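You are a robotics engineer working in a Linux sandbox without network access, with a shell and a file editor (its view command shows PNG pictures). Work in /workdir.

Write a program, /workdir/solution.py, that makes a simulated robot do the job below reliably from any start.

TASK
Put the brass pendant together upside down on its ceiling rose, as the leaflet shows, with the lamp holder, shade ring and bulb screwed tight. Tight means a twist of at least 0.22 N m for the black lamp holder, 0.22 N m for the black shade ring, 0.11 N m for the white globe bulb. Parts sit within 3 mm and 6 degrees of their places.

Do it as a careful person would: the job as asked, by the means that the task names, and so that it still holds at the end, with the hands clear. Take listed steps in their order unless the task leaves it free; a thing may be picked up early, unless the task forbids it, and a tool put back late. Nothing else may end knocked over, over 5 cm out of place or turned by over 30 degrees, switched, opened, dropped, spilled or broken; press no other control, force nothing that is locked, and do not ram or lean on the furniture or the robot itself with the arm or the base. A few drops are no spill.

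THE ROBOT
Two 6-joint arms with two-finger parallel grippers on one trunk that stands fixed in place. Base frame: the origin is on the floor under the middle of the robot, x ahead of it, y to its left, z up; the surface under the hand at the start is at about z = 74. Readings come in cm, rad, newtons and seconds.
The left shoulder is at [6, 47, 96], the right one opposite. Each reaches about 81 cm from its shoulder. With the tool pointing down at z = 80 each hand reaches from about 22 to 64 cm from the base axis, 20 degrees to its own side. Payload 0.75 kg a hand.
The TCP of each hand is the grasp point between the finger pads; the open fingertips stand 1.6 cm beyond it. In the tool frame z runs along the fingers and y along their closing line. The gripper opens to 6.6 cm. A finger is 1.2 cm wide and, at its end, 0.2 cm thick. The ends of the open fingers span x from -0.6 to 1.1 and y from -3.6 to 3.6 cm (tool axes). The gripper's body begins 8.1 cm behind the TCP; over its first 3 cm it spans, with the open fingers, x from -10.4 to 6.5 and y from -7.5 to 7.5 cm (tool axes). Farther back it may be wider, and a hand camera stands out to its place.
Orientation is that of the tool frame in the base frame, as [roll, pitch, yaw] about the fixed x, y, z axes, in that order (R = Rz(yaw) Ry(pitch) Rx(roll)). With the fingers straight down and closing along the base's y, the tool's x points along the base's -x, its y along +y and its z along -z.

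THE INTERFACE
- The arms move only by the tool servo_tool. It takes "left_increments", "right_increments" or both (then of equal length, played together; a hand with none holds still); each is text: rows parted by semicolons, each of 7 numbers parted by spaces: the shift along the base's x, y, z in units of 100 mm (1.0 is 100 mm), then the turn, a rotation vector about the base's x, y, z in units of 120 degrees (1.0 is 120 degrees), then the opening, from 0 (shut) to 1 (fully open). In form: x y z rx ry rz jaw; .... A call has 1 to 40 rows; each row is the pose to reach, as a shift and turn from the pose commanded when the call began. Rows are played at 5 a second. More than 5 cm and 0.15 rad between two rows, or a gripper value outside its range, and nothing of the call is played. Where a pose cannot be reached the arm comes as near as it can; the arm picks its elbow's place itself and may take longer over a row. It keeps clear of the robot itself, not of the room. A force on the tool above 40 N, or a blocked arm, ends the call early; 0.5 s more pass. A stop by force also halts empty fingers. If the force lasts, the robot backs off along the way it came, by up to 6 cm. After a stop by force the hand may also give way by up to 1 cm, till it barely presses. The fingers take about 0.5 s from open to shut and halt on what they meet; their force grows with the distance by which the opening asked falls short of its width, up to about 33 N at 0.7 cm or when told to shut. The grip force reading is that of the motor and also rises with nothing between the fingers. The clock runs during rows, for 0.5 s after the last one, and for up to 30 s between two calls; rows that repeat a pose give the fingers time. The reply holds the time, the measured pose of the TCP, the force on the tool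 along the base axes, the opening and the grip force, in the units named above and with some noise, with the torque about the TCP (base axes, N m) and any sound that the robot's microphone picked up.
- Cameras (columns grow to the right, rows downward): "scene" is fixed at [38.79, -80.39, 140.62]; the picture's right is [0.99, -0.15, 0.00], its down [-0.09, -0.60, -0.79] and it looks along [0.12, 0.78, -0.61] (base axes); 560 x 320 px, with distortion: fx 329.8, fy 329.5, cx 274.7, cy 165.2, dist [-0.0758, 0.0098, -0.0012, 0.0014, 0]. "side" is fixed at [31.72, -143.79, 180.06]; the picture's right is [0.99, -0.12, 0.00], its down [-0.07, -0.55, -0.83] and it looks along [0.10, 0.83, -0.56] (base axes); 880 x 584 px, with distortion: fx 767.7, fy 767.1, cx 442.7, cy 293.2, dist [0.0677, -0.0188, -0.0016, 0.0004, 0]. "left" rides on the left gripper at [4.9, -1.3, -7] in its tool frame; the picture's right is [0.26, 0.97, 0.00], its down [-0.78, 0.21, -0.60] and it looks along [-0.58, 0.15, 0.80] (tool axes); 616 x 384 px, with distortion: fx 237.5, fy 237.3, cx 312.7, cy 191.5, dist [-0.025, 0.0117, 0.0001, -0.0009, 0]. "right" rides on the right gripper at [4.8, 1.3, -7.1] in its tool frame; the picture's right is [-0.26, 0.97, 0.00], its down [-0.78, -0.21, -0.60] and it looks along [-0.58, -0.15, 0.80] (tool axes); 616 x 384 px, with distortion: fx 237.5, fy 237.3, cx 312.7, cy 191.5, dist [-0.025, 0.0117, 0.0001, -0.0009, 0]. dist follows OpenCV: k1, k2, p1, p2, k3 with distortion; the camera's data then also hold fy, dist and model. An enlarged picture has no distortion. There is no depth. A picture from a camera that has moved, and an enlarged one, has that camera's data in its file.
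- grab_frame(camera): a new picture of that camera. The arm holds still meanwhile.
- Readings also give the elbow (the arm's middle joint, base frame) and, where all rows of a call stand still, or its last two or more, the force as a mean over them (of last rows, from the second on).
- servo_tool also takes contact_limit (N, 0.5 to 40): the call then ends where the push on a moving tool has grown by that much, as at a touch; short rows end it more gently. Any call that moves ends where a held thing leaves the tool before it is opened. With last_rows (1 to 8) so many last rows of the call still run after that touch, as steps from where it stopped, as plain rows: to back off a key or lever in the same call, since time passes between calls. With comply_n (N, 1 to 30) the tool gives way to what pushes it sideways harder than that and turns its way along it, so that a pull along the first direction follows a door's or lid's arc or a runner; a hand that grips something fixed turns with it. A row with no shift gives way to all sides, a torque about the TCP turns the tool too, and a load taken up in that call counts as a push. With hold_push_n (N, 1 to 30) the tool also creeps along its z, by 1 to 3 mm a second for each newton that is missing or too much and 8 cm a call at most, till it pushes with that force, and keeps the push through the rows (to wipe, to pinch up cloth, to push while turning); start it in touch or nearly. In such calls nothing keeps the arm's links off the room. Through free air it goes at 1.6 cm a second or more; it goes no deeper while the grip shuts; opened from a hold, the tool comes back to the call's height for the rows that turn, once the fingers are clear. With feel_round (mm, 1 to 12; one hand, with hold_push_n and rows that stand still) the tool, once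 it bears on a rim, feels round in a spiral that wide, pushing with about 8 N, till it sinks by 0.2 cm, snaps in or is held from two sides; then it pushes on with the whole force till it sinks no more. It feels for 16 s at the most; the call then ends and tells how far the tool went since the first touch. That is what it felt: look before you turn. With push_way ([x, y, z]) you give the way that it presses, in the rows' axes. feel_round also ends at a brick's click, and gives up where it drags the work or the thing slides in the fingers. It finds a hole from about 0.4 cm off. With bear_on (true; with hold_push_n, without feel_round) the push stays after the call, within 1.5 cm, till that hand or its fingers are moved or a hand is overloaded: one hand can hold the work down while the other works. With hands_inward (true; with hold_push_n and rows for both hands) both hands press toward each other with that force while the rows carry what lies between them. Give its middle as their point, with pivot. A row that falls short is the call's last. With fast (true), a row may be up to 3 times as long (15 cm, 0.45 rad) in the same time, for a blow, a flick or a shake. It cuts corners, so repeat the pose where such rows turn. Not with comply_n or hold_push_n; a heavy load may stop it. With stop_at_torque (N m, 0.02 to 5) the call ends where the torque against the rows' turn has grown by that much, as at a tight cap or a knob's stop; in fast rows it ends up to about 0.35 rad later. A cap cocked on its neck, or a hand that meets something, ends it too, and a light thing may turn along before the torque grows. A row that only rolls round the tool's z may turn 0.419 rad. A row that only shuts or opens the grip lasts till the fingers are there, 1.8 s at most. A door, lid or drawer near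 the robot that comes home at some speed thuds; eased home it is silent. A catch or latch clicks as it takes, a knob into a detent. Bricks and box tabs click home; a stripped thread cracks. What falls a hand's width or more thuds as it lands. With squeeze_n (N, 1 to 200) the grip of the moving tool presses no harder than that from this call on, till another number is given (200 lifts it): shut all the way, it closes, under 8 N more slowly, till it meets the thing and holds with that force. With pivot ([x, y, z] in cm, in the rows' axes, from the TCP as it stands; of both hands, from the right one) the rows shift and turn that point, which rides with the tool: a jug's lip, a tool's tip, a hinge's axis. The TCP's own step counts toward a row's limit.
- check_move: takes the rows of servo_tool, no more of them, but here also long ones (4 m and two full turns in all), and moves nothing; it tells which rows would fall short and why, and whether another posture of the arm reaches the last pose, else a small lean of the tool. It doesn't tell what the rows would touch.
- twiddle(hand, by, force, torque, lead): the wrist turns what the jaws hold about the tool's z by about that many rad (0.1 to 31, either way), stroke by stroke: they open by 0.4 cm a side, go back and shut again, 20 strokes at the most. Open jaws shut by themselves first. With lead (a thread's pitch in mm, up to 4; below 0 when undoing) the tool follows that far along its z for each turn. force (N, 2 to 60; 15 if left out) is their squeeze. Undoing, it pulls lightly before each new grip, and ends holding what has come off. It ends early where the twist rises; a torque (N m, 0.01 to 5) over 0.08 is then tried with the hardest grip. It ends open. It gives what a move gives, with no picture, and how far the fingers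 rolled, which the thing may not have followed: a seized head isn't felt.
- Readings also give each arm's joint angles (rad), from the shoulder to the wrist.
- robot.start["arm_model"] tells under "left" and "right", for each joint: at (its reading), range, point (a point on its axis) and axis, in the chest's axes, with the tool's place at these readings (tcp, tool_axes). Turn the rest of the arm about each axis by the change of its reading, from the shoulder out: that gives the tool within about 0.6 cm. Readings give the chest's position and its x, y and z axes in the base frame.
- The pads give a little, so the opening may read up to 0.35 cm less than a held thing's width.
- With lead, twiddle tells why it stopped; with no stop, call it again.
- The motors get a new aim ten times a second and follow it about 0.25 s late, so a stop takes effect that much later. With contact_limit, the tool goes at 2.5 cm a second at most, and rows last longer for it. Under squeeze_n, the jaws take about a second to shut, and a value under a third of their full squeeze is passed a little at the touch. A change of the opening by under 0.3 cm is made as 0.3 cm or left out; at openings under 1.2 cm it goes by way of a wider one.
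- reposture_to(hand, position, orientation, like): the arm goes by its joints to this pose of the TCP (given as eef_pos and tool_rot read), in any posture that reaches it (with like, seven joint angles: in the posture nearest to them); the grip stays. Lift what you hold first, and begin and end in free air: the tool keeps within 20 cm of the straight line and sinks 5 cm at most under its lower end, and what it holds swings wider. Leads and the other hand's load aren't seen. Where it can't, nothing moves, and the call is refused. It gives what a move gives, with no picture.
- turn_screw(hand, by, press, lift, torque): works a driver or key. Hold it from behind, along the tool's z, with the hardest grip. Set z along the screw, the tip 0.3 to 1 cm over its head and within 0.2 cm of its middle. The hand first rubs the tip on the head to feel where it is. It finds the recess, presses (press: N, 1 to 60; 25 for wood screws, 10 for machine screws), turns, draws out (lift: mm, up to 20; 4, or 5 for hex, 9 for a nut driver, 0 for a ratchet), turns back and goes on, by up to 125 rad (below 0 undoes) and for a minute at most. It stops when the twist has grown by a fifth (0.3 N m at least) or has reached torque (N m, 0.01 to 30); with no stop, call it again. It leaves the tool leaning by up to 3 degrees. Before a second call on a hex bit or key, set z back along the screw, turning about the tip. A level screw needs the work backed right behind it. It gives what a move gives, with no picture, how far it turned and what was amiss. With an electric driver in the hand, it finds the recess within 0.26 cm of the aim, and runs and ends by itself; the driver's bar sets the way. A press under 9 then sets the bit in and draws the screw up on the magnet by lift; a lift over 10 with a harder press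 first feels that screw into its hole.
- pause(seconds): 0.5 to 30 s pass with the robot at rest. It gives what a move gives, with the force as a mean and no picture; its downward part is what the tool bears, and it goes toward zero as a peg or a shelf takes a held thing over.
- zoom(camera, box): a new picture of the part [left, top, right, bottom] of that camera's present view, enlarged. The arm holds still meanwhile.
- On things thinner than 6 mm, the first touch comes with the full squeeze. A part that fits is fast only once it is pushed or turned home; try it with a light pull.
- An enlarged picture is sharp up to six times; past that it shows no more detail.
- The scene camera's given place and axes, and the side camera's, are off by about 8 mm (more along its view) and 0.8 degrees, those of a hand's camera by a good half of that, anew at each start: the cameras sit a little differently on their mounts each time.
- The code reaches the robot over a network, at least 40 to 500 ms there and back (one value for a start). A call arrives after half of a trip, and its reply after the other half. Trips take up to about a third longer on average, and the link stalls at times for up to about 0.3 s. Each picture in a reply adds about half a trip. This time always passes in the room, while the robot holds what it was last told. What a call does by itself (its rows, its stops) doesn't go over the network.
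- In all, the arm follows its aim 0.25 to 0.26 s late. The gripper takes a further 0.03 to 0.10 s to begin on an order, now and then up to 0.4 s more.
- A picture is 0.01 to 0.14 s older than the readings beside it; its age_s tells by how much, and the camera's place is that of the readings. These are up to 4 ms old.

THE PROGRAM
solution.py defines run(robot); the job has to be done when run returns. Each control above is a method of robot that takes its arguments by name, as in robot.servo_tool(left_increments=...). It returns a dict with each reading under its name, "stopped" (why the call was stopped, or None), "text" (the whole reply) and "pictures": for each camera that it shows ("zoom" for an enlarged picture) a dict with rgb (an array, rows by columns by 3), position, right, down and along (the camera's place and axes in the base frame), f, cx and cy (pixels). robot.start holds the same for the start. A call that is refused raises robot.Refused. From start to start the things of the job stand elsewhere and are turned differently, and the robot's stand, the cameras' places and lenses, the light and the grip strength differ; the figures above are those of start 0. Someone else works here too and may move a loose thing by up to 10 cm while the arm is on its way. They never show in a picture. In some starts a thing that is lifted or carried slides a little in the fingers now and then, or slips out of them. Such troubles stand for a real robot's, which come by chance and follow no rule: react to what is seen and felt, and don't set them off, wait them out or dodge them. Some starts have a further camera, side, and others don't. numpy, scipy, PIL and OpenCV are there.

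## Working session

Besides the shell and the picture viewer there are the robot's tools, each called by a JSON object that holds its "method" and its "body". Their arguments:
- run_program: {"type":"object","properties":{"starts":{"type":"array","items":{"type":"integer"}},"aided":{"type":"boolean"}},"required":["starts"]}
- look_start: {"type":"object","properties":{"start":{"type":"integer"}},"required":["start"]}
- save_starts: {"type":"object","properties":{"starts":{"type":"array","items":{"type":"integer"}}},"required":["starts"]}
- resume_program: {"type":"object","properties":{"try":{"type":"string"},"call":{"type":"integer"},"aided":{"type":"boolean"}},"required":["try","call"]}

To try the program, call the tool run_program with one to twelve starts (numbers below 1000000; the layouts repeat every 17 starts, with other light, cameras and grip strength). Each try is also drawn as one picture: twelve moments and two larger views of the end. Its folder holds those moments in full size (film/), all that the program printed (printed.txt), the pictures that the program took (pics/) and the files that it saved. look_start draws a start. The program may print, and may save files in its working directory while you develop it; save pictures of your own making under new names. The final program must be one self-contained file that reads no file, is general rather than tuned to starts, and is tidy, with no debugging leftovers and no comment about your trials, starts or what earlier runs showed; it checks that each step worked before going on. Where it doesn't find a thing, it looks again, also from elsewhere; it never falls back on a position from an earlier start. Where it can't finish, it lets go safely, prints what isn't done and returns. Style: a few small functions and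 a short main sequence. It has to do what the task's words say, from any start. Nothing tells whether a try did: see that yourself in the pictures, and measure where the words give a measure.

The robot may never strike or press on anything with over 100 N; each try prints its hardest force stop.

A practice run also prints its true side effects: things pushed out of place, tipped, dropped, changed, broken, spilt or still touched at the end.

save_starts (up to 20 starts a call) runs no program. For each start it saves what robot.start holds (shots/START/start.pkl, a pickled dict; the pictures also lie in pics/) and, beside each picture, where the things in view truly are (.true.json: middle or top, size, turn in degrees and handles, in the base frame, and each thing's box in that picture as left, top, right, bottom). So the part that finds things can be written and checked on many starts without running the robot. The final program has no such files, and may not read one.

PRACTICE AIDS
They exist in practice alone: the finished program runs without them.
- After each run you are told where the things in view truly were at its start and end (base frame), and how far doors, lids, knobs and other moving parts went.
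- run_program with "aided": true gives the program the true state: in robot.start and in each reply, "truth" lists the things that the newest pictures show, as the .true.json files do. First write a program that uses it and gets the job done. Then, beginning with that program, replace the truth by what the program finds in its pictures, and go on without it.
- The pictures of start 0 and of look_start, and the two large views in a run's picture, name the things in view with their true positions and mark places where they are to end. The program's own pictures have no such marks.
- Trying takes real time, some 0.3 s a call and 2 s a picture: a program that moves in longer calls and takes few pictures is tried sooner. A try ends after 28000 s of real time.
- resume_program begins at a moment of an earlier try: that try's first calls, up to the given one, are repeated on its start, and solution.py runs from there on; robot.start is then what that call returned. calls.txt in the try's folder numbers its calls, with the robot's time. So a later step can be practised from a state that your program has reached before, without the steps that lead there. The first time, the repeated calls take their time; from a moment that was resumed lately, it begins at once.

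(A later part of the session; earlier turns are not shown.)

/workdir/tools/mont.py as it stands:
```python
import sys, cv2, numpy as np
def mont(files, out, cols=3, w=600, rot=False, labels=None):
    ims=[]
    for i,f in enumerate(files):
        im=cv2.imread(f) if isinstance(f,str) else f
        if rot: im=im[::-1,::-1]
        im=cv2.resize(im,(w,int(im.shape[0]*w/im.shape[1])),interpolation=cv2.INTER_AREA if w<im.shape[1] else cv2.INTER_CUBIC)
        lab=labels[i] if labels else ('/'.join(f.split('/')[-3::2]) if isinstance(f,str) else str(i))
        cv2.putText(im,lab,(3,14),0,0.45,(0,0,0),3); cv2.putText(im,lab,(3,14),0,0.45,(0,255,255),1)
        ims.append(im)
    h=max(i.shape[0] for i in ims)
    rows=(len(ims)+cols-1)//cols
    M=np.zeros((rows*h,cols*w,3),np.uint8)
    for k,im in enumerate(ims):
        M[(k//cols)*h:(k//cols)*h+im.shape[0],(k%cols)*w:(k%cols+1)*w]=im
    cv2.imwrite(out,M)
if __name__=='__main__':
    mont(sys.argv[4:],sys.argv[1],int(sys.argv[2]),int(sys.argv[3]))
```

View /workdir/tmp/l.png

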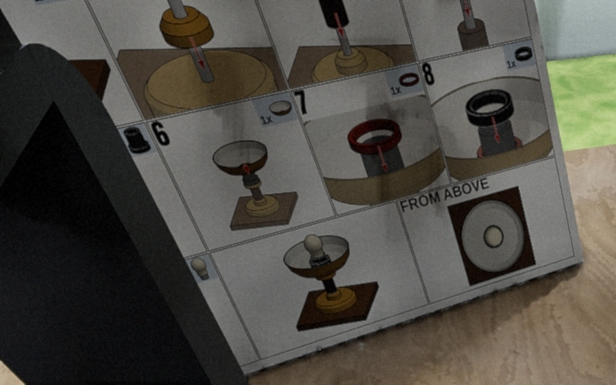

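View /workdir/tmp/m2.png

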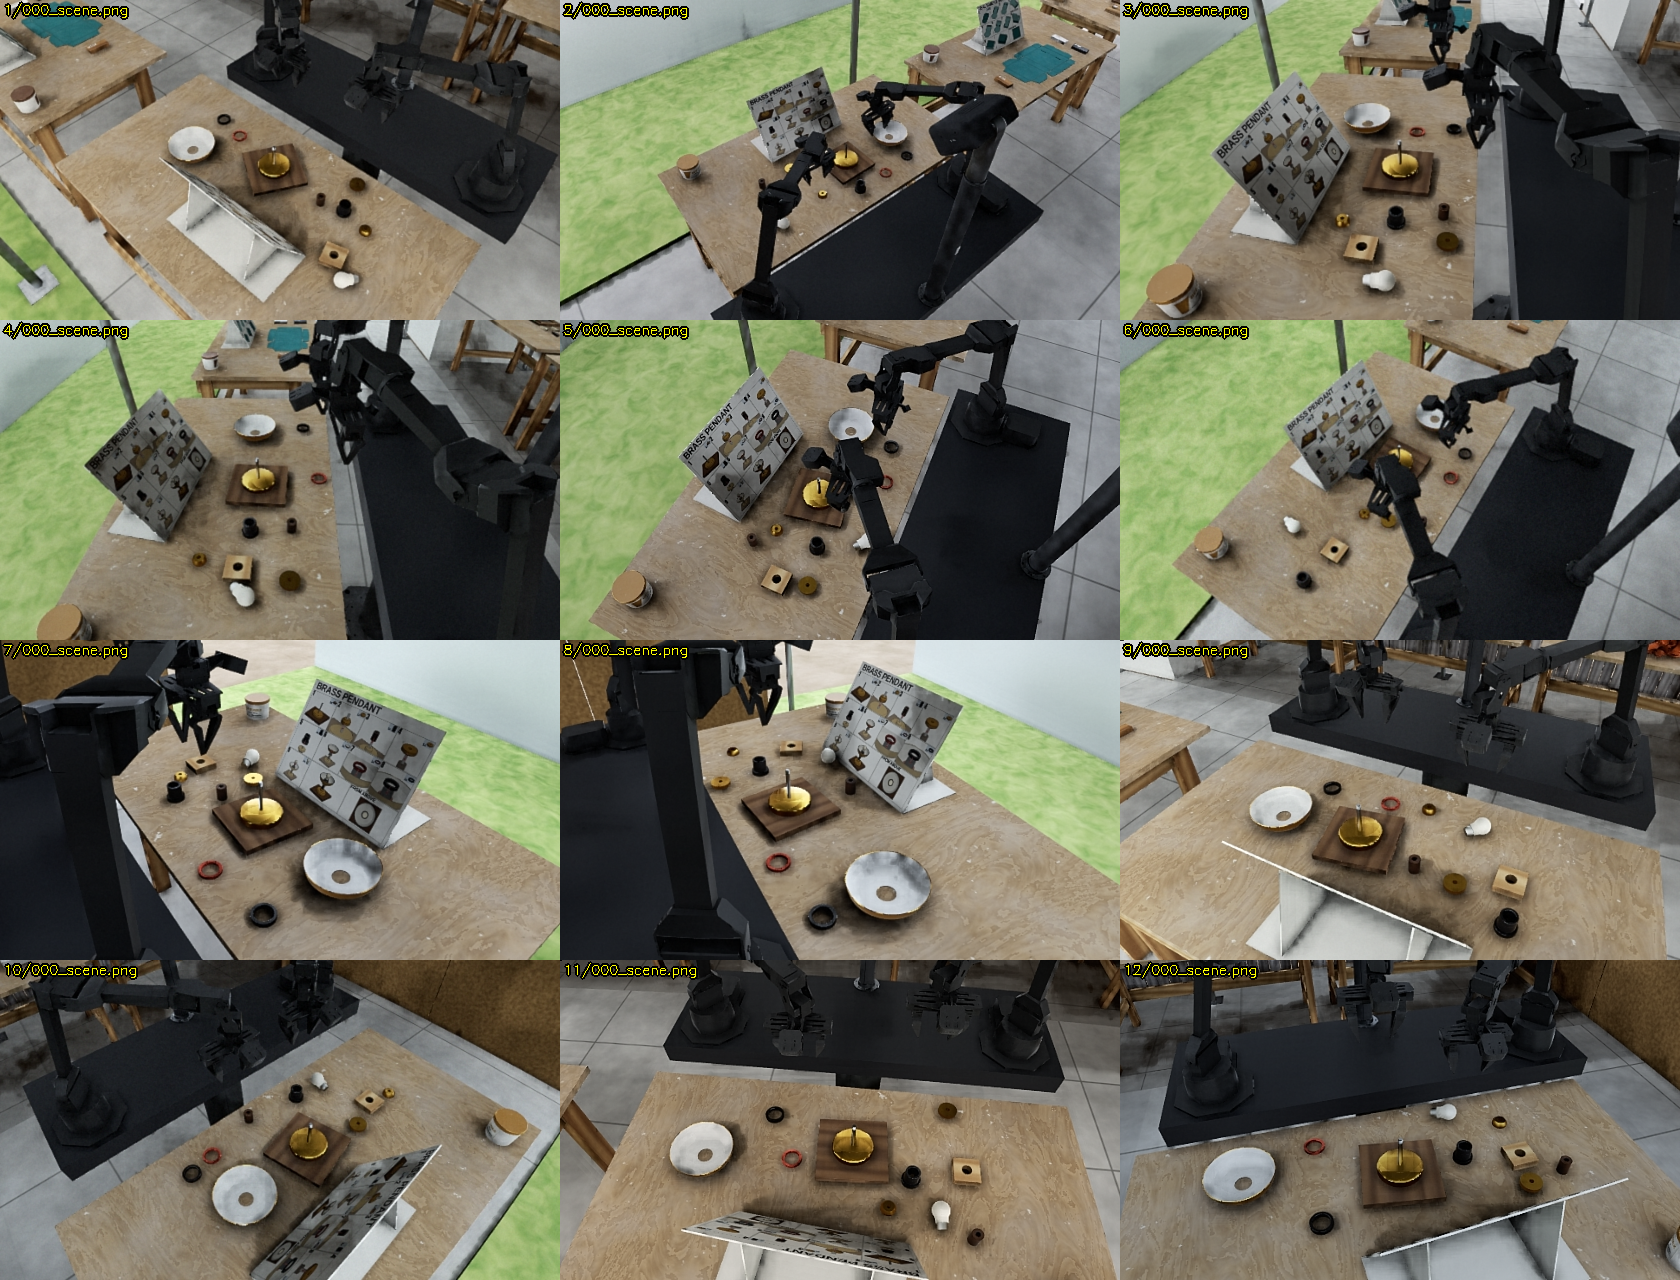

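```bash
cd /workdir; ls; cat > solution.py <<'EOF'
import numpy as np
def run(robot):
    print(robot.start["truth"])
    print([m for m in dir(robot) if not m.startswith('_')])
    x0,y0=262,20
    for b in ([285,35,355,75],[335,55,405,95],[270,68,340,108],[320,88,390,128],[262,100,350,150]):
        robot.zoom(camera="scene", box=b)
    r = robot.servo_tool(left_increments="0 0 0.2 0 0 0 1; 0 0 0.4 0 0 0 1")
    print({k:v for k,v in r.items() if k not in ("pictures","truth")}, r["pictures"].keys())
    r = robot.check_move(left_increments="0 0 0.2 0 0 0 1; 9 0 0.4 0 0 0 1")
    print(r)
    r = robot.pause(seconds=1)
    print(r)
    r = robot.grab_frame(camera="left")
    print({k:v for k,v in r.items() if k not in ("pictures",)}, r["pictures"].keys())
EOF
```

```text
pics
runs
shots
solution.py
start0
tmp
tools
```

{"method": "run_program", "body": {"starts": [8], "aided": true}}

```text
start 8: the program ran to its end; ended at 4 s after 9 calls; force stops 0; side effects: none; picture: runs/003_start8/film.png
truly, at the start (base frame, cm): pendant ceiling rose middle [36.7, 0.0, 80.0], turned 6.0 degrees; small brass collar middle [33.0, 36.9, 74.8], turned 74.0 degrees; walnut sleeve middle [54.6, -1.0, 76.0], turned 50.0 degrees; wide brass boss middle [24.0, 19.8, 74.8], turned -117.0 degrees; brass dome shade middle [41.7, -35.9, 76.1], turned 92.0 degrees; red heat washer middle [26.1, -17.1, 74.4], turned 106.0 degrees; black lamp holder middle [36.6, 21.3, 76.3], turned 153.0 degrees; black shade ring middle [27.6, -34.9, 74.6], turned -113.0 degrees; white globe bulb middle [57.7, 17.8, 76.0], turned 177.0 degrees; bulb block middle [50.3, 28.9, 75.0], turned -117.0 degrees; pendant leaflet middle [70.0, 4.9, 87.3], turned -89.0 degrees
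truly, at the end (base frame, cm): pendant ceiling rose middle [36.7, 0.0, 80.0], turned 6.0 degrees; small brass collar middle [33.0, 36.9, 74.8], turned 74.0 degrees; walnut sleeve middle [54.6, -1.0, 76.0], turned 50.0 degrees; wide brass boss middle [24.0, 19.8, 74.8], turned -117.0 degrees; brass dome shade middle [41.7, -35.9, 76.1], turned 92.0 degrees; red heat washer middle [26.1, -17.1, 74.4], turned 106.0 degrees; black lamp holder middle [36.6, 21.3, 76.3], turned 153.0 degrees; black shade ring middle [27.6, -34.9, 74.6], turned -113.0 degrees; white globe bulb middle [57.7, 17.8, 76.0], turned 177.0 degrees; bulb block middle [50.3, 28.9, 75.0], turned -117.0 degrees; pendant leaflet middle [70.0, 4.9, 87.3], turned -89.0 degrees
name': 'red heat washer', 'centre': [26.1, -17.1, 74.4], 'size': [5.4, 5.4, 0.8], 'yaw': 106.0, 'tilt': 0, 'foot_top_z': [74.0, 74.8]}, {'name': 'black lamp holder', 'centre': [36.6, 21.3, 76.3], 'size': [5.0, 5.0, 4.6], 'yaw': 153.0, 'tilt': 0, 'foot_top_z': [74.0, 78.6]}, {'name': 'black shade ring', 'centre': [27.6, -34.9, 74.6], 'size': [5.4, 5.4, 1.2], 'yaw': -113.0, 'tilt': 0, 'foot_top_z': [74.0, 75.2]}, {'name': 'white globe bulb', 'centre': [57.7, 17.8, 76.0], 'size': [4.5, 4.5, 7.1], 'yaw': 177.0, 'tilt': 78, 'foot_top_z': [72.3, 79.6]}, {'name': 'bulb block', 'centre': [50.3, 28.9, 75.0], 'size': [7.0, 7.0, 2.0], 'yaw': -117.0, 'tilt': 0, 'foot_top_z': [74.0, 76.0]}, {'name': 'pendant leaflet', 'centre': [70.0, 4.9, 87.3], 'size': [42.0, 19.3, 26.5], 'yaw': -89.0, 'tilt': 0, 'foot_top_z': [74.0, 100.5]}], 'pictures': {}}
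{'stopped': None, 'text': 'taken', 'taken': '', 'truth': [{'name': 'pendant ceiling rose', 'centre': [36.7, 0.0, 80.0], 'size': [19.0, 19.0, 12.1], 'yaw': 6.0, 'tilt': 0, 'foot_top_z': [74.0, 86.1]}, {'name': 'small brass collar', 'centre': [33.0, 36.9, 74.8], 'size': [4.0, 3.8, 1.6], 'yaw': 74.0, 'tilt': 0, 'foot_top_z': [74.0, 75.6]}, {'name': 'walnut sleeve', 'centre': [54.6, -1.0, 76.0], 'size': [2.9, 2.8, 4.0], 'yaw': 50.0, 'tilt': 0, 'foot_top_z': [74.0, 78.0]}, {'name': 'wide brass boss', 'centre': [24.0, 19.8, 74.8], 'size': [5.4, 5.1, 1.6], 'yaw': -117.0, 'tilt': 0, 'foot_top_z': [74.0, 75.6]}, {'name': 'brass dome shade', 'centre': [41.7, -35.9, 76.1], 'size': [17.0, 17.0, 4.3], 'yaw': 92.0, 'tilt': 0, 'foot_top_z': [74.0, 78.3], 'handles': [[42.1, -44.1, 77.4], [41.4, -27.8, 77.4]]}, {'name': 'red heat washer', 'centre': [26.1, -17.1, 74.4], 'size': [5.4, 5.4, 0.8], 'yaw': 106.0, 'tilt': 0, 'foot_top_z': [74.0, 74.8]}, {'name': 'black lamp holder', 'centre': [36.6, 21.3, 76.3], 'size': [5.0, 5.0, 4.6], 'yaw': 153.0, 'tilt': 0, 'foot_top_z': [74.0, 78.6]}, {'name': 'black shade ring', 'centre': [27.6, -34.9, 74.6], 'size': [5.4, 5.4, 1.2], 'yaw': -113.0, 'tilt': 0, 'foot_top_z': [74.0, 75.2]}, {'name': 'white globe bulb', 'centre': [57.7, 17.8, 76.0], 'size': [4.5, 4.5, 7.1], 'yaw': 177.0, 'tilt': 78, 'foot_top_z': [72.3, 79.6]}, {'name': 'bulb block', 'centre': [50.3, 28.9, 75.0], 'size': [7.0, 7.0, 2.0], 'yaw': -117.0, 'tilt': 0, 'foot_top_z': [74.0, 76.0]}, {'name': 'pendant leaflet', 'centre': [70.0, 4.9, 87.3], 'size': [42.0, 19.3, 26.5], 'yaw': -89.0, 'tilt': 0, 'foot_top_z': [74.0, 100.5]}]} dict_keys(['left'])
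```

```bash
cd /workdir; python3 - <<'EOF'
import re
for l in open('runs/003_start8/printed.txt').read().split('\n')[1:]:
    print(re.sub(r"'truth': \[.*\}\]",'',l)[:2200]); print()
EOF
ls runs/003_start8/pics; python3 tools/mont.py tmp/m.png 2 800 runs/003_start8/pics/00[1-5]_zoom.png runs/002_start0/pics/002_zoom.png
```

```text
['Refused', 'start']

{'stopped': None, 'text': "t: 1.8\nleft_eef_pos: [37.25, 18.8, 105.41]\nleft_tool_rot: [3.128, -0.012, 3.138]\nleft_ft_force: [-5.2, 3.3, -3.8]\nleft_moment: [-0.1, -0.17, 0.01]\nleft_opening: 6.59\nleft_grasp_force: 0.0\nleft_joint angles: [0.735, 0.225, 0.0, 1.295, -0.002, 1.639, 0.731]\nleft_elbow: [15.3, 38.6, 123.9]\nright_eef_pos: [26.97, -10.26, 107.1]\nright_tool_rot: [-3.128, -0.009, -3.136]\nright_ft_force: [0.7, -0.8, 0.1]\nright_moment: [0.06, -0.04, 0.03]\nright_opening: 6.59\nright_grasp_force: 0.1\nright_joint angles: [1.052, 0.236, 0.0, 1.225, 0.0, 1.696, 1.047]\nright_elbow: [12.3, -35.91, 123.81]\nleft joints allow a turn about the tool's z of: [3.665, -2.269]\nchest position: [0.0, 0.0, 96.0]\nchest axes: [[1.0, 0.0, 0.0], [0.0, 1.0, 0.0], [0.0, 0.0, 1.0]]", 't': 1.8, 'left_eef_pos': [37.25, 18.8, 105.41], 'left_tool_rot': [3.128, -0.012, 3.138], 'left_ft_force': [-5.2, 3.3, -3.8], 'left_moment': [-0.1, -0.17, 0.01], 'left_opening': 6.59, 'left_grasp_force': 0.0, 'left_joint angles': [0.735, 0.225, 0.0, 1.295, -0.002, 1.639, 0.731], 'left_elbow': [15.3, 38.6, 123.9], 'right_eef_pos': [26.97, -10.26, 107.1], 'right_tool_rot': [-3.128, -0.009, -3.136], 'right_ft_force': [0.7, -0.8, 0.1], 'right_moment': [0.06, -0.04, 0.03], 'right_opening': 6.59, 'right_grasp_force': 0.1, 'right_joint angles': [1.052, 0.236, 0.0, 1.225, 0.0, 1.696, 1.047], 'right_elbow': [12.3, -35.91, 123.81], "left joints allow a turn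 about the tool's z of": [3.665, -2.269], 'chest position': [0.0, 0.0, 96.0], 'chest axes': [[1.0, 0.0, 0.0], [0.0, 1.0, 0.0], [0.0, 0.0, 1.0]]} dict_keys([])

{'stopped': None, 'text': 'left hand would fall short: row 2 (row 2: the arm is stretched; short by 78.8 cm and 0.0 rad; no clear posture reaches the last pose from here)', 'left hand would fall short': 'row 2 (row 2: the arm is stretched; short by 78.8 cm and 0.0 rad; no clear posture reaches the last pose from here)', , 'pictures': {}}

{'stopped': None, 'text': 't: 3.5\nleft_eef_pos: [37.32, 18.81, 105.55]\nleft_tool_rot: [3.129, -0.012, 3.138]\nleft_ft_force: [-4.9, 3.4, -2.7]\nleft_mean force: [-4.66, 3.99, -3.98]\nleft_moment: [-0.11, -0.15, 0.01]\nleft_opening: 6.59\nleft_grasp_force: 0.0\nleft_joint angles: [0.733, 0.227, 0.0, 1.292, 0.0, 1.642, 0.73]\nleft_elbow: [15.3, 38.6, 123.9]\nright_eef_pos: [26.97, -10.26, 107.1]\nright_tool_rot: [-3.128, -0.009, -3.136]\nright_ft_force: [-0.3, -0.4, -1.1]\nright_mean force: [-0.43, -0.77, -0.42]\nright_moment: [0.05, -0.02, 0.03]\nright_opening: 6.59\nright_grasp_force: 0.1\nright_joint angles: [1.052, 0.236, 0.0, 1.225, 0.0, 1.696, 1.047]\nright_elbow: [12.39, -35.91, 123.79]\nchest position: [0.0, 0.0, 96.0]\nchest axes: [[1.0, 0.0, 0.0], [0.0, 1.0, 0.0], [0.0, 0.0, 1.0]]', 't': 3.5, 'left_eef_pos': [37.32, 18.81, 105.55], 'left_tool_rot': [3.129, -0.012, 3.138], 'left_ft_force': [-4.9, 3.4, -2.7], 'left_mean force': [-4.66, 3.99, -3.98], 'left_moment': [-0.11, -0.15, 0.01], 'left_opening': 6.59, 'left_grasp_force': 0.0, 'left_joint angles': [0.733, 0.227, 0.0, 1.292, 0.0, 1.642, 0.73], 'left_elbow': [15.3, 38.6, 123.9], 'right_eef_pos': [26.97, -10.26, 107.1], 'right_tool_rot': [-3.128, -0.009, -3.136], 'right_ft_force': [-0.3, -0.4, -1.1], 'right_mean force':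 [-0.43, -0.77, -0.42], 'right_moment': [0.05, -0.02, 0.03], 'right_opening': 6.59, 'right_grasp_force': 0.1, 'right_joint angles': [1.052, 0.236, 0.0, 1.225, 0.0, 1.696, 1.047], 'right_elbow': [12.39, -35.91, 123.79], 'chest position': [0.0, 0.0, 96.0], 'chest axes': [[1.0, 0.0, 0.0], [0.0, 1.0, 0.0], [0.0, 0.0, 1.0]], , 'pictures': {}}

{'stopped': None, 'text': 'taken', 'taken': '', } dict_keys(['left'])



000_left.json
000_left.png
000_right.json
000_right.png
000_scene.json
000_scene.png
000_side.json
000_side.png
001_zoom.json
001_zoom.png
002_zoom.json
002_zoom.png
003_zoom.json
003_zoom.png
004_zoom.json
004_zoom.png
005_zoom.json
005_zoom.png
009_left.json
009_left.png
```

View /workdir/tmp/m.png

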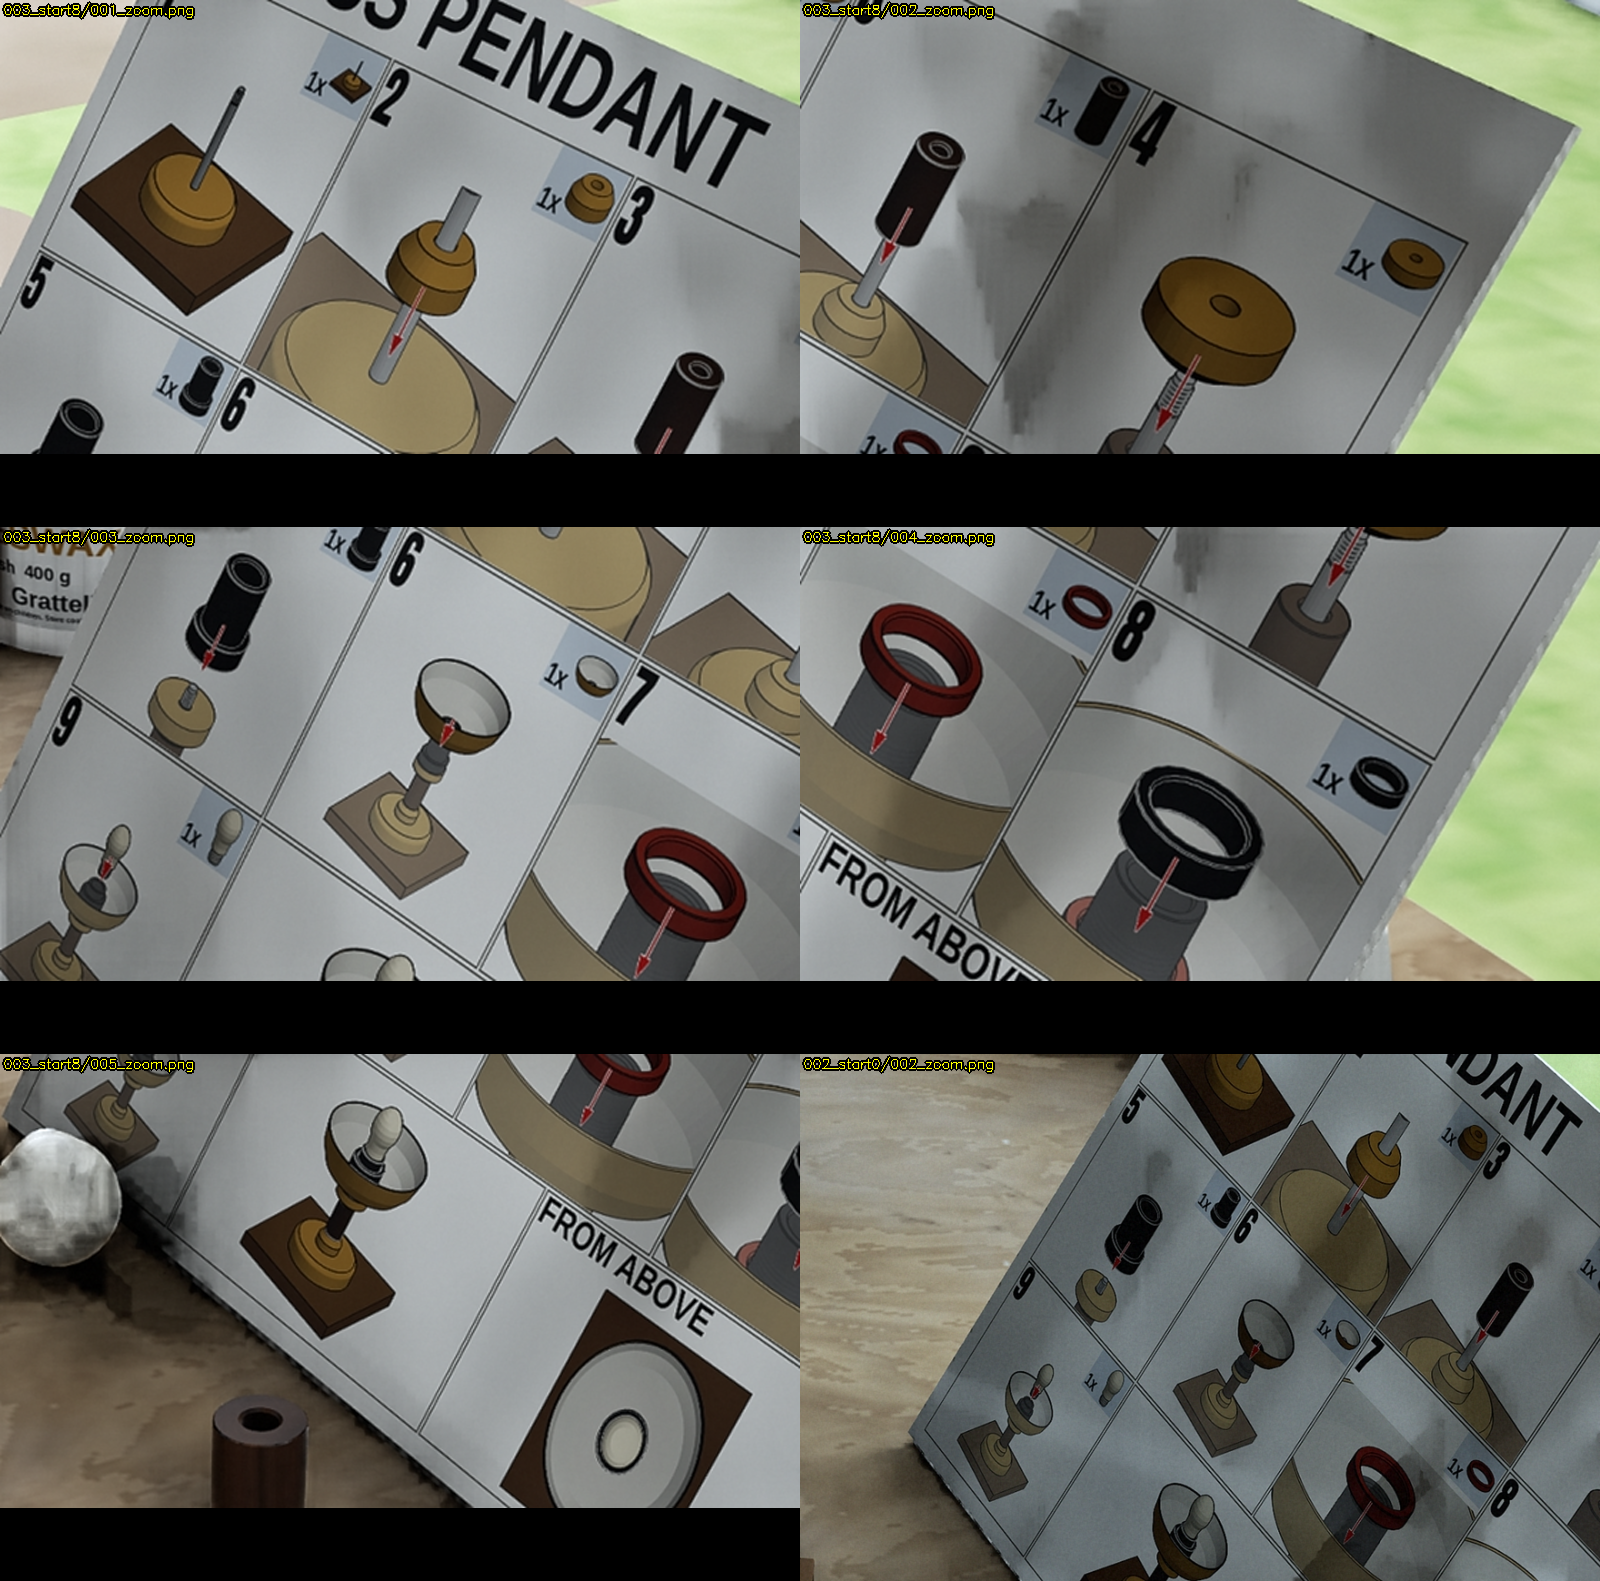

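```bash
cd /workdir; pip list 2>/dev/null | head -40; which gcc g++
cat > solution.py <<'EOF'
import numpy as np, pickle
from scipy.spatial.transform import Rotation as Rot
DOWN=np.diag([-1.,1,-1])
LOG=[]
class H:
    def __init__(s,robot,side): s.robot=robot; s.side=side; s.jaw=1.0; s.r=robot.start
    def pose(s): return np.array(s.r[s.side+"_eef_pos"]), Rot.from_euler("xyz",s.r[s.side+"_tool_rot"]).as_matrix()
    def move(s,p,R,hold=0,step=3.0):
        p0,R0=s.pose(); d=np.array(p)-p0; w=Rot.from_matrix(R@R0.T).as_rotvec()
        n=int(max(1,np.ceil(np.linalg.norm(d)/step),np.ceil(np.linalg.norm(w)/0.14)))
        rows=[np.r_[d*min(k/n,1)/10,w*min(k/n,1)/np.radians(120),s.jaw] for k in range(1,n+1+hold)]
        s.r=s.robot.servo_tool(**{s.side+"_increments":"; ".join(" ".join("%.5f"%v for v in r) for r in rows)})
        p1,R1=s.pose()
        print(s.side,"t",s.r["t"],"d",d.round(2),"err",(p1-p).round(2),np.degrees(Rot.from_matrix(R1@R.T).as_rotvec()).round(2),s.r["stopped"],s.r[s.side+"_ft_force"])
    def pic(s):
        r=s.robot.grab_frame(camera=s.side); p=dict(r["pictures"][s.side]); p.pop("rgb")
        LOG.append((s.side,{k:v for k,v in s.r.items() if k!="pictures"},p))
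def ori(yaw,pitch=0): return Rot.from_euler("z",yaw,degrees=True).as_matrix()@Rot.from_euler("y",pitch,degrees=True).as_matrix()@DOWN
def run(robot):
    rose=[t for t in robot.start["truth"] if "rose" in t["name"]][0]["centre"]
    L,R=H(robot,"left"),H(robot,"right")
    L.pic(); R.pic()
    R.move([35,-40,102],DOWN)
    x,y=rose[:2]
    for h,s in ((L,1),(R,-1)):
        for p,yaw,pit in (([45,30*s,95],0,0),([40,20*s,95],0,-20),([48,15*s,92],0,0),([45,20*s,86],0,0),([45,20*s,86],-60*s,0),([45,20*s,86],-120*s,0),([45,20*s,86],-60*s,0),([45,20*s,86],0,0),
                  ([x,y,96],0,0),([x,y,92],-50*s,0),([x+2,y,92],-50*s,0),([x,y,92],-50*s,0),([x,y+2,92],-50*s,0),([x,y,92],-50*s,0),([x,y-2,92],-50*s,0),([x,y,92],-50*s,0),([x,y,90],-50*s,0),([x,y,92],-50*s,0),
                  ([x,y,92],-110*s,0),([x,y,92],-170*s,0),([x-5,y,92],-50*s,-35),([33,12*s,90],-20*s,0),([55,35*s,88],-90*s,0)):
            h.move(p,ori(yaw,pit)); h.move(p,ori(yaw,pit)); h.move(p,ori(yaw,pit),hold=2); h.pic()
        h.move([35,40*s,102],DOWN)
    pickle.dump((robot.start["truth"],robot.start["arm_model"],LOG),open("log.pkl","wb"))
EOF
```

```text
which: no gcc in (/usr/local/sbin:/usr/local/bin:/usr/sbin:/usr/bin:/sbin:/bin)
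which: no g++ in (/usr/local/sbin:/usr/local/bin:/usr/sbin:/usr/bin:/sbin:/bin)
```

{"method": "run_program", "body": {"starts": [0,7], "aided": true}}

```text
start 0: the program ran to its end; ended at 203 s after 189 calls; force stops 0; side effects: none; picture: runs/004_start0/film.png
truly, at the start (base frame, cm): pendant ceiling rose middle [49.1, -4.7, 80.0], turned -102.0 degrees; small brass collar middle [43.0, 29.5, 74.8], turned -169.0 degrees; walnut sleeve middle [53.5, 38.1, 76.0], turned 104.0 degrees; wide brass boss middle [30.4, 1.9, 74.8], turned -114.0 degrees; brass dome shade middle [54.3, -35.0, 76.1], turned -168.0 degrees; red heat washer middle [33.2, -22.5, 74.4], turned -59.0 degrees; black lamp holder middle [45.4, 12.5, 76.3], turned -36.0 degrees; black shade ring middle [35.1, -31.6, 74.6], turned -104.0 degrees; white globe bulb middle [36.1, 19.0, 76.0], turned 86.0 degrees; bulb block middle [52.0, 26.0, 75.0], turned -90.0 degrees
truly, at the end (base frame, cm): pendant ceiling rose middle [49.1, -4.7, 80.0], turned -102.0 degrees; small brass collar middle [43.0, 29.5, 74.8], turned -169.0 degrees; walnut sleeve middle [53.5, 38.1, 76.0], turned 104.0 degrees; wide brass boss middle [30.4, 1.9, 74.8], turned -114.0 degrees; brass dome shade middle [54.3, -35.0, 76.1], turned -168.0 degrees; red heat washer middle [33.2, -22.5, 74.4], turned -59.0 degrees; black lamp holder middle [45.4, 12.5, 76.3], turned -36.0 degrees; black shade ring middle [35.1, -31.6, 74.6], turned -104.0 degrees; white globe bulb middle [36.1, 19.0, 76.0], turned 86.0 degrees; bulb block middle [52.0, 26.0, 75.0], turned -90.0 degrees
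6  0.74] [ 0.85 -0.27 -5.22] None [-2.0, -1.9, 1.3]
right t 167.2 d [ 0.82  1.86 -0.74] err [-0.79 -1.89  0.73] [ 0.81 -0.3  -4.87] None [-1.4, -2.4, 0.7]
right t 168.1 d [ 0.79  1.89 -0.73] err [-0.78 -1.86  0.72] [ 0.81 -0.38 -4.59] None [-2.3, -1.1, 1.5]
right t 169.6 d [ 0.78  1.86 -2.72] err [-0.77 -1.84  2.38] [ 0.8  -0.14 -4.41] None [-1.2, -1.2, 1.4]
right t 170.6 d [ 0.77  1.84 -2.38] err [-0.65 -1.75  2.1 ] [ 0.9  -0.37 -3.61] None [1.4, 0.8, 0.7]
right t 171.6 d [ 0.65  1.75 -2.1 ] err [-0.63 -1.7   2.05] [ 0.94 -0.41 -3.61] None [1.2, 1.3, 1.4]
right t 173.0 d [ 0.63  1.7  -0.05] err [-0.76 -1.64 -0.25] [ 0.64 -0.14 -3.38] None [-2.7, -3.3, 0.9]
right t 174.0 d [0.76 1.64 0.25] err [-0.75 -1.64 -0.24] [ 0.64 -0.14 -3.38] None [-2.2, -3.3, 1.3]
right t 174.9 d [0.75 1.64 0.24] err [-0.81 -1.62 -0.28] [ 0.6  -0.1  -2.81] None [-2.5, -2.6, 0.3]
right t 176.5 d [0.81 1.62 0.28] err [-0.87 -1.56 -0.97] [  0.16   0.31 -55.42] None [3.7, 2.7, 0.4]
right t 177.7 d [0.87 1.56 0.97] err [-0.94 -1.5  -0.45] [  0.56   0.47 -47.22] None [-2.2, -2.2, -0.2]
right t 178.7 d [0.94 1.5  0.45] err [-0.91 -1.49 -0.2 ] [  0.83   0.31 -42.98] None [-0.9, -2.1, 0.4]
right t 180.3 d [0.91 1.49 0.2 ] err [-0.98 -1.41 -0.19] [  0.64   0.87 -90.78] None [-1.8, -1.7, 1.1]
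right t 181.6 d [0.98 1.41 0.19] err [-1.01 -1.37 -0.2 ] [  0.76   0.93 -79.49] None [-0.6, -0.3, 1.7]
right t 182.8 d [1.01 1.37 0.2 ] err [-1.07 -1.31 -0.25] [  0.77   1.23 -71.47] None [-2.4, -1.1, 1.4]
right t 185.6 d [-3.93  1.31  0.25] err [-0.03  0.06 -1.  ] [-1.52  0.31  0.01] None [6.9, 7.5, -2.0]
right t 186.7 d [ 0.03 -0.06  1.  ] err [-0.06  0.08 -0.1 ] [-0.25 -0.31 -0.29] None [5.8, 7.3, -3.0]
right t 188.1 d [ 0.06 -0.08  0.1 ] err [ 0.02 -0.05 -0.08] [ 0.05  0.05 -0.18] None [5.6, 5.8, -2.3]
right t 190.5 d [-11.12  -7.25  -1.92] err [ 0.22 -0.04  0.74] [-0.4  -1.49  0.31] None [3.7, 5.7, -0.8]
right t 191.5 d [-0.22  0.04 -0.74] err [-0.23  0.04  0.54] [ 0.18 -0.24 -0.31] None [3.2, 4.7, 0.5]
right t 192.9 d [ 0.23 -0.04 -0.54] err [ 0.01 -0.04  0.32] [0.5  0.06 0.09] None [-1.8, -1.9, 0.9]
right t 196.4 d [ 21.99 -22.96  -2.32] err [-0.23 -0.1  -0.22] [ 0.12  1.41 -0.3 ] None [-8.3, -1.5, 0.7]
right t 197.3 d [0.23 0.1  0.22] err [ 0.06 -0.08 -0.23] [-0.11  0.61 -0.01] None [-2.0, 0.4, -0.2]
right t 198.7 d [-0.06  0.08  0.23] err [ 0.21  0.03 -0.29] [0.11 0.15 0.1 ] None [7.3, 1.6, 0.0]
right t 202.4 d [-20.21  -5.03  14.29] err [0.39 0.26 0.6 ] [-2.1   0.28  0.5 ] None [5.8, 1.6, 0.6]

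start 7: the program ran to its end; ended at 162 s after 189 calls; force stops 0; side effects: none; picture: runs/004_start7/film.png
truly, at the start (base frame, cm): pendant ceiling rose middle [51.5, -7.4, 80.0], turned -95.0 degrees; small brass collar middle [43.8, 23.6, 74.8], turned 153.0 degrees; walnut sleeve middle [48.7, 7.5, 76.0], turned 58.0 degrees; wide brass boss middle [60.1, 8.9, 74.8], turned 90.0 degrees; brass dome shade middle [54.0, -34.0, 76.1], turned -62.0 degrees; red heat washer middle [32.1, -15.2, 74.4], turned -114.0 degrees; black lamp holder middle [38.3, 15.2, 76.3], turned -134.0 degrees; black shade ring middle [34.3, -32.5, 74.6], turned -136.0 degrees; white globe bulb middle [65.2, 18.2, 76.0], turned -130.0 degrees; bulb block middle [52.0, 26.0, 75.0], turned -90.0 degrees
truly, at the end (base frame, cm): pendant ceiling rose middle [51.5, -7.4, 80.0], turned -95.0 degrees; small brass collar middle [43.8, 23.6, 74.8], turned 153.0 degrees; walnut sleeve middle [48.7, 7.5, 76.0], turned 58.0 degrees; wide brass boss middle [60.1, 8.9, 74.8], turned 90.0 degrees; brass dome shade middle [54.0, -34.0, 76.1], turned -62.0 degrees; red heat washer middle [32.1, -15.2, 74.4], turned -114.0 degrees; black lamp holder middle [38.3, 15.2, 76.3], turned -134.0 degrees; black shade ring middle [34.3, -32.5, 74.6], turned -136.0 degrees; white globe bulb middle [65.2, 18.2, 76.0], turned -130.0 degrees; bulb block middle [52.0, 26.0, 75.0], turned -90.0 degrees
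0.3   0.16 -4.59] None [-3.6, -3.2, 1.3]
right t 132.7 d [0.75 1.96 0.3 ] err [-0.79 -2.   -0.49] [-0.08  0.51 -4.59] None [1.1, 0.9, 0.5]
right t 133.4 d [0.79 2.   0.49] err [-0.79 -1.98 -1.54] [-0.59  0.97 -4.19] None [0.7, 0.0, -2.8]
right t 134.3 d [ 0.79  1.98 -0.46] err [-0.8  -1.97  0.35] [-0.68  1.04 -4.19] None [1.7, 0.7, -4.1]
right t 135.1 d [ 0.8   1.97 -0.35] err [-0.81 -1.95  0.43] [-0.56  1.01 -4.02] None [0.9, 0.4, -2.4]
right t 136.1 d [ 0.81  1.95 -0.43] err [-0.69 -1.73  1.06] [ 0.21  0.24 -3.38] None [-1.3, -0.5, -1.6]
right t 137.0 d [0.69 1.73 0.94] err [-0.67 -1.71 -0.53] [ 0.44 -0.11 -3.27] None [-1.2, -2.2, 0.4]
right t 137.8 d [0.67 1.71 0.53] err [-0.77 -1.63 -0.08] [ 0.75 -0.54 -3.1 ] None [-4.0, -3.0, -0.2]
right t 138.6 d [0.77 1.63 0.08] err [-0.81 -1.64 -0.34] [ 0.52 -0.19 -3.1 ] None [1.5, 0.7, 1.0]
right t 139.7 d [0.81 1.64 0.34] err [-0.8  -1.48 -0.4 ] [  0.75   0.24 -54.9 ] None [0.8, 0.6, 1.0]
right t 140.7 d [0.8  1.48 0.4 ] err [-1.01 -1.67 -1.28] [ -0.64   0.81 -50.21] None [0.4, -0.1, -1.2]
right t 141.7 d [1.01 1.67 1.28] err [-0.94 -1.46 -1.37] [ 2.000e-02  8.600e-01 -4.287e+01] None [1.4, 1.1, -3.2]
right t 142.8 d [0.94 1.46 1.37] err [-0.98 -1.44 -1.39] [ -0.5    1.03 -95.02] None [1.8, 0.9, -2.5]
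right t 144.0 d [0.98 1.44 1.39] err [-1.15 -1.32 -0.91] [ 2.00e-02  1.61e+00 -7.92e+01] None [-1.4, -1.1, -1.6]
right t 145.0 d [1.15 1.32 0.91] err [-1.09 -1.27 -0.77] [  0.51   1.49 -71.41] None [0.5, 1.2, -2.5]
right t 147.3 d [-3.91  1.27  0.77] err [-0.13 -0.22 -0.03] [-1.94 -0.02 -0.17] None [6.9, 5.0, -1.5]
right t 148.1 d [0.13 0.22 0.03] err [-0.08  0.12 -0.01] [-0.06 -0.35 -0.22] None [6.0, 6.5, -1.9]
right t 149.3 d [ 0.08 -0.12  0.01] err [-0.01 -0.04 -0.03] [ 0.14 -0.02 -0.18] None [3.0, 3.9, -2.5]
right t 151.2 d [-13.49  -4.56  -1.97] err [0.19 0.01 0.61] [-0.68 -1.41  0.48] None [3.9, 4.5, -2.0]
right t 152.0 d [-0.19 -0.01 -0.61] err [-0.13  0.02  0.42] [ 0.09  0.03 -0.37] None [3.5, 4.5, -0.3]
right t 153.2 d [ 0.13 -0.02 -0.42] err [-0.05  0.04  0.32] [ 0.38 -0.11  0.2 ] None [1.0, 2.0, -0.3]
right t 156.1 d [ 22.05 -23.04  -2.32] err [ 0.1  -0.09  0.1 ] [ 0.7   1.58 -0.58] None [-8.3, -2.4, 0.7]
right t 157.0 d [-0.1   0.09 -0.1 ] err [ 0.04  0.04 -0.76] [-0.    1.01  0.1 ] None [8.1, 1.1, -0.4]
right t 158.2 d [-0.04 -0.04  0.76] err [-0.11 -0.06 -0.45] [-0.12  0.61  0.1 ] None [8.4, 2.1, -1.9]
right t 161.5 d [-19.89  -4.94  14.45] err [0.61 0.23 1.15] [-2.79  0.62  0.51] None [5.9, 0.8, 0.2]
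```

```bash
cd /workdir; ls runs; head -60 runs/004_start0/printed.txt
```

```text
002_start0
003_start8
004_start0
004_start7
right t 3.5 d [  1.92 -27.89  -0.61] err [0.16 0.21 0.25] [ 0.61  0.29 -0.21] None [6.6, 1.2, 2.2]
left t 5.0 d [ 3.39  3.99 -6.42] err [0.09 0.08 0.56] [-0.21 -0.17  0.03] None [0.4, -1.1, 2.4]
left t 5.9 d [-0.09 -0.08 -0.56] err [ 0.    0.09 -0.04] [-0.21 -0.29  0.03] None [0.9, -0.4, 2.5]
left t 7.3 d [ 0.   -0.09  0.04] err [-0.09 -0.06 -0.15] [-0.21 -0.17  0.03] None [-1.3, 1.9, 0.9]
left t 9.3 d [-4.91 -9.94  0.15] err [-0.05 -0.16 -0.87] [ 1.06  1.32 -0.01] None [5.5, -4.9, 0.7]
left t 10.3 d [0.05 0.16 0.87] err [0.02 0.03 0.05] [ 0.35 -0.23 -0.08] None [4.9, -5.0, 0.9]
left t 11.7 d [-0.02 -0.03 -0.05] err [ 0.01 -0.07 -0.06] [-0.09 -0.23 -0.12] None [5.3, -6.0, 0.1]
left t 13.7 d [ 7.99 -4.93 -2.94] err [-0.18  0.36  0.36] [-0.32 -0.4   0.83] None [-6.3, 6.0, -0.6]
left t 14.7 d [ 0.18 -0.36 -0.36] err [0.08 0.08 0.04] [-0.21  0.   -0.03] None [-7.1, 5.5, -1.2]
left t 16.0 d [-0.08 -0.08 -0.04] err [0.09 0.03 0.04] [-0.21  0.   -0.03] None [-8.2, 7.0, -1.9]
left t 17.8 d [-3.09  4.97 -6.04] err [-0.27 -0.27 -0.76] [0.78 1.2  0.03] None [7.3, -5.8, -2.1]
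left t 18.8 d [0.27 0.27 0.76] err [-0.07 -0.13 -0.04] [-0.09 -0.17 -0.09] None [7.0, -5.9, -0.7]
left t 20.2 d [0.07 0.13 0.04] err [-0.03  0.05 -0.05] [-0.21 -0.17  0.02] None [5.9, -3.8, -3.0]
left t 23.0 d [ 0.03 -0.05  0.05] err [0.   0.11 0.49] [-1.01  1.18  0.03] None [-4.0, 2.1, -1.5]
left t 24.0 d [ 0.   -0.11 -0.49] err [0.35 0.09 0.56] [-0.39 -0.12 -0.02] None [1.0, -0.1, 1.1]
left t 25.4 d [-0.35 -0.09 -0.56] err [ 0.   -0.12  0.06] [-0.32 -0.49 -0.02] None [1.6, -1.7, 2.4]
left t 28.2 d [ 0.    0.12 -0.06] err [-0.26  0.   -0.08] [-0.06  0.47 -0.01] None [-1.5, 1.0, 1.5]
left t 29.2 d [0.26 0.   0.08] err [-0.09 -0.06 -0.07] [-0.12  0.37 -0.13] None [-5.4, 3.9, 0.4]
left t 30.6 d [0.09 0.06 0.07] err [ 0.03  0.07 -0.06] [ 0.25  0.09 -0.18] None [-2.4, 2.3, 1.8]
left t 33.4 d [-0.03 -0.07  0.06] err [0.17 0.14 0.09] [ 1.15 -0.17 -0.09] None [-5.8, 3.7, -0.2]
left t 34.4 d [-0.17 -0.14 -0.09] err [ 0.16 -0.17 -0.04] [ 0.16 -0.28  0.38] None [1.8, -1.9, 2.5]
left t 35.8 d [-0.16  0.17  0.04] err [-0.05 -0.05 -0.19] [ 0.23  0.17 -0.02] None [3.3, -2.2, -0.2]
left t 38.5 d [0.05 0.05 0.19] err [-0.1   0.21 -0.33] [ 0.89  0.11 -0.44] None [0.6, -1.1, -1.2]
left t 39.5 d [ 0.1  -0.21  0.33] err [-0.15  0.19 -0.28] [0.89 0.29 0.09] None [-2.6, 1.8, -3.1]
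left t 40.9 d [ 0.15 -0.19  0.28] err [-0.27 -0.08 -0.24] [0.21 0.63 0.09] None [0.0, -0.4, -3.0]
left t 43.4 d [  4.37 -24.62  10.24] err [-1.36 10.31 -3.67] [-0.83 -1.09  0.26] None [-3.1, 3.7, 1.0]
left t 44.4 d [  1.36 -10.31   3.67] err [-1.32 10.27 -3.56] [-0.89 -1.21  0.37] None [-1.5, 2.2, 0.5]
left t 45.3 d [  1.32 -10.27   3.56] err [-1.41 10.22 -3.55] [-0.89 -1.21  0.37] None [-0.8, 1.0, 0.7]
left t 46.7 d [  1.41 -10.22  -0.45] err [-1.38 10.14  0.23] [-1.25 -0.78 49.78] None [-0.2, 0.0, 0.2]
left t 47.7 d [  1.38 -10.14  -0.23] err [-1.41 10.09  0.21] [-1.31 -0.62 49.21] None [0.0, -0.3, 0.6]
left t 48.9 d [  1.41 -10.09  -0.21] err [-1.51  9.89  0.24] [-1.77 -0.71 47.48] None [0.2, -0.9, 1.9]
left t 50.3 d [ 3.51 -9.89 -0.24] err [-3.49  9.8   0.42] [-2.03 -0.84 47.25] None [0.6, 0.0, 1.2]
left t 51.3 d [ 3.49 -9.8  -0.42] err [-3.62  9.81 -0.15] [-1.32 -0.58 46.4 ] None [-0.3, -0.9, 0.2]
left t 52.3 d [ 3.62 -9.81  0.15] err [-3.6   9.79 -0.15] [-1.38 -0.69 46.17] None [0.4, -1.3, 0.2]
left t 53.7 d [ 1.6  -9.79  0.15] err [-1.77  9.84 -1.38] [-0.38 -0.27 45.5 ] None [6.0, -5.4, -1.6]
left t 54.6 d [ 1.77 -9.84  1.38] err [-1.65  9.74  0.14] [-1.67 -0.73 45.42] None [-3.4, 4.1, 0.3]
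left t 55.6 d [ 1.65 -9.74 -0.14] err [-1.73  9.62  0.21] [-1.67 -0.71 44.68] None [-2.6, 3.6, -0.1]
left t 57.0 d [ 1.73 -7.62 -0.21] err [-1.71  7.51  0.18] [-1.84 -0.88 43.99] None [0.6, -0.1, 0.7]
left t 58.0 d [ 1.71 -7.51 -0.18] err [-1.76  7.53  0.04] [-1.74 -0.8  43.3 ] None [0.1, 0.3, 0.6]
left t 59.0 d [ 1.76 -7.53 -0.04] err [-1.82  7.47  0.02] [-1.63 -0.71 42.56] None [-1.0, 0.5, 1.0]
left t 60.4 d [ 1.82 -9.47 -0.02] err [-1.88  9.36 -0.16] [-1.71 -0.72 41.87] None [0.5, 0.5, -0.7]
left t 61.3 d [ 1.88 -9.36  0.16] err [-1.92  9.33 -0.17] [-1.76 -0.56 41.47] None [0.5, 0.0, 1.6]
left t 62.3 d [ 1.92 -9.33  0.17] err [-1.93  9.33 -0.25] [-1.55 -0.54 41.19] None [0.1, -0.8, 0.8]
left t 63.7 d [  1.93 -11.33   0.25] err [-1.96 11.26 -0.37] [-1.6 -0.5 40.5] None [0.5, 0.1, 0.4]
left t 64.7 d [  1.96 -11.26   0.37] err [-2.05 11.18 -0.33] [-1.66 -0.6  40.27] None [0.8, 0.5, 0.2]
left t 65.7 d [  2.05 -11.18   0.33] err [-2.08 11.16 -0.34] [-1.71 -0.43 39.58] None [-0.3, 1.0, 0.6]
left t 67.2 d [ 2.08 -9.16  0.34] err [-2.17  9.07 -0.32] [-1.56 -0.51 39.3 ] None [1.1, -0.5, 0.3]
left t 68.2 d [ 2.17 -9.07  0.32] err [-2.16  9.06 -0.35] [-1.69 -0.5  39.01] None [-1.7, 2.8, 0.4]
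left t 69.2 d [ 2.16 -9.06  0.35] err [-2.16  9.04 -0.32] [-1.68 -0.69 38.09] None [0.5, 1.4, -0.4]
left t 70.6 d [ 2.16 -9.04 -1.68] err [-2.24  8.98  1.66] [-1.67 -0.56 37.86] None [0.1, 0.8, 1.1]
left t 71.6 d [ 2.24 -8.98 -1.66] err [-2.27  8.93  1.48] [-1.51 -0.51 37.06] None [0.8, 0.1, -0.7]
left t 72.7 d [ 2.27 -8.93 -1.48] err [-2.28  8.9   1.43] [-1.61 -0.45 37.  ] None [0.2, -0.4, 0.1]
left t 74.0 d [ 2.28 -8.9   0.57] err [-2.32  8.86 -0.58] [-1.66 -0.41 36.31] None [0.6, -0.2, 0.0]
left t 75.0 d [ 2.32 -8.86  0.58] err [-2.33  8.86 -0.59] [-1.66 -0.41 36.31] None [0.3, -0.6, 0.3]
left t 76.0 d [ 2.33 -8.86  0.59] err [-2.45  8.74 -0.6 ] [-1.58 -0.59 35.51] None [-0.2, 1.0, 1.1]
left t 77.4 d [ 2.45 -8.74  0.6 ] err [-2.49  8.7  -0.6 ] [-1.77  0.51 93.96] None [-1.0, -0.2, 0.5]
left t 78.4 d [ 2.49 -8.7   0.6 ] err [-2.51  8.68 -0.59] [-1.76  0.53 92.47] None [0.1, -0.6, 0.9]
left t 79.4 d [ 2.51 -8.68  0.59] err [-2.53  8.65 -0.59] [-1.78  0.6  91.27] None [-0.6, -0.1, 1.4]
left t 80.8 d [ 2.53 -8.65  0.59] err [-2.53  8.61 -0.51] [ -1.83   1.64 147.36] None [-1.2, 2.0, 0.6]
left t 81.7 d [ 2.53 -8.61  0.51] err [-2.69  8.42 -0.44] [ -1.88   1.77 143.29] None [-2.7, 3.8, 0.9]
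```

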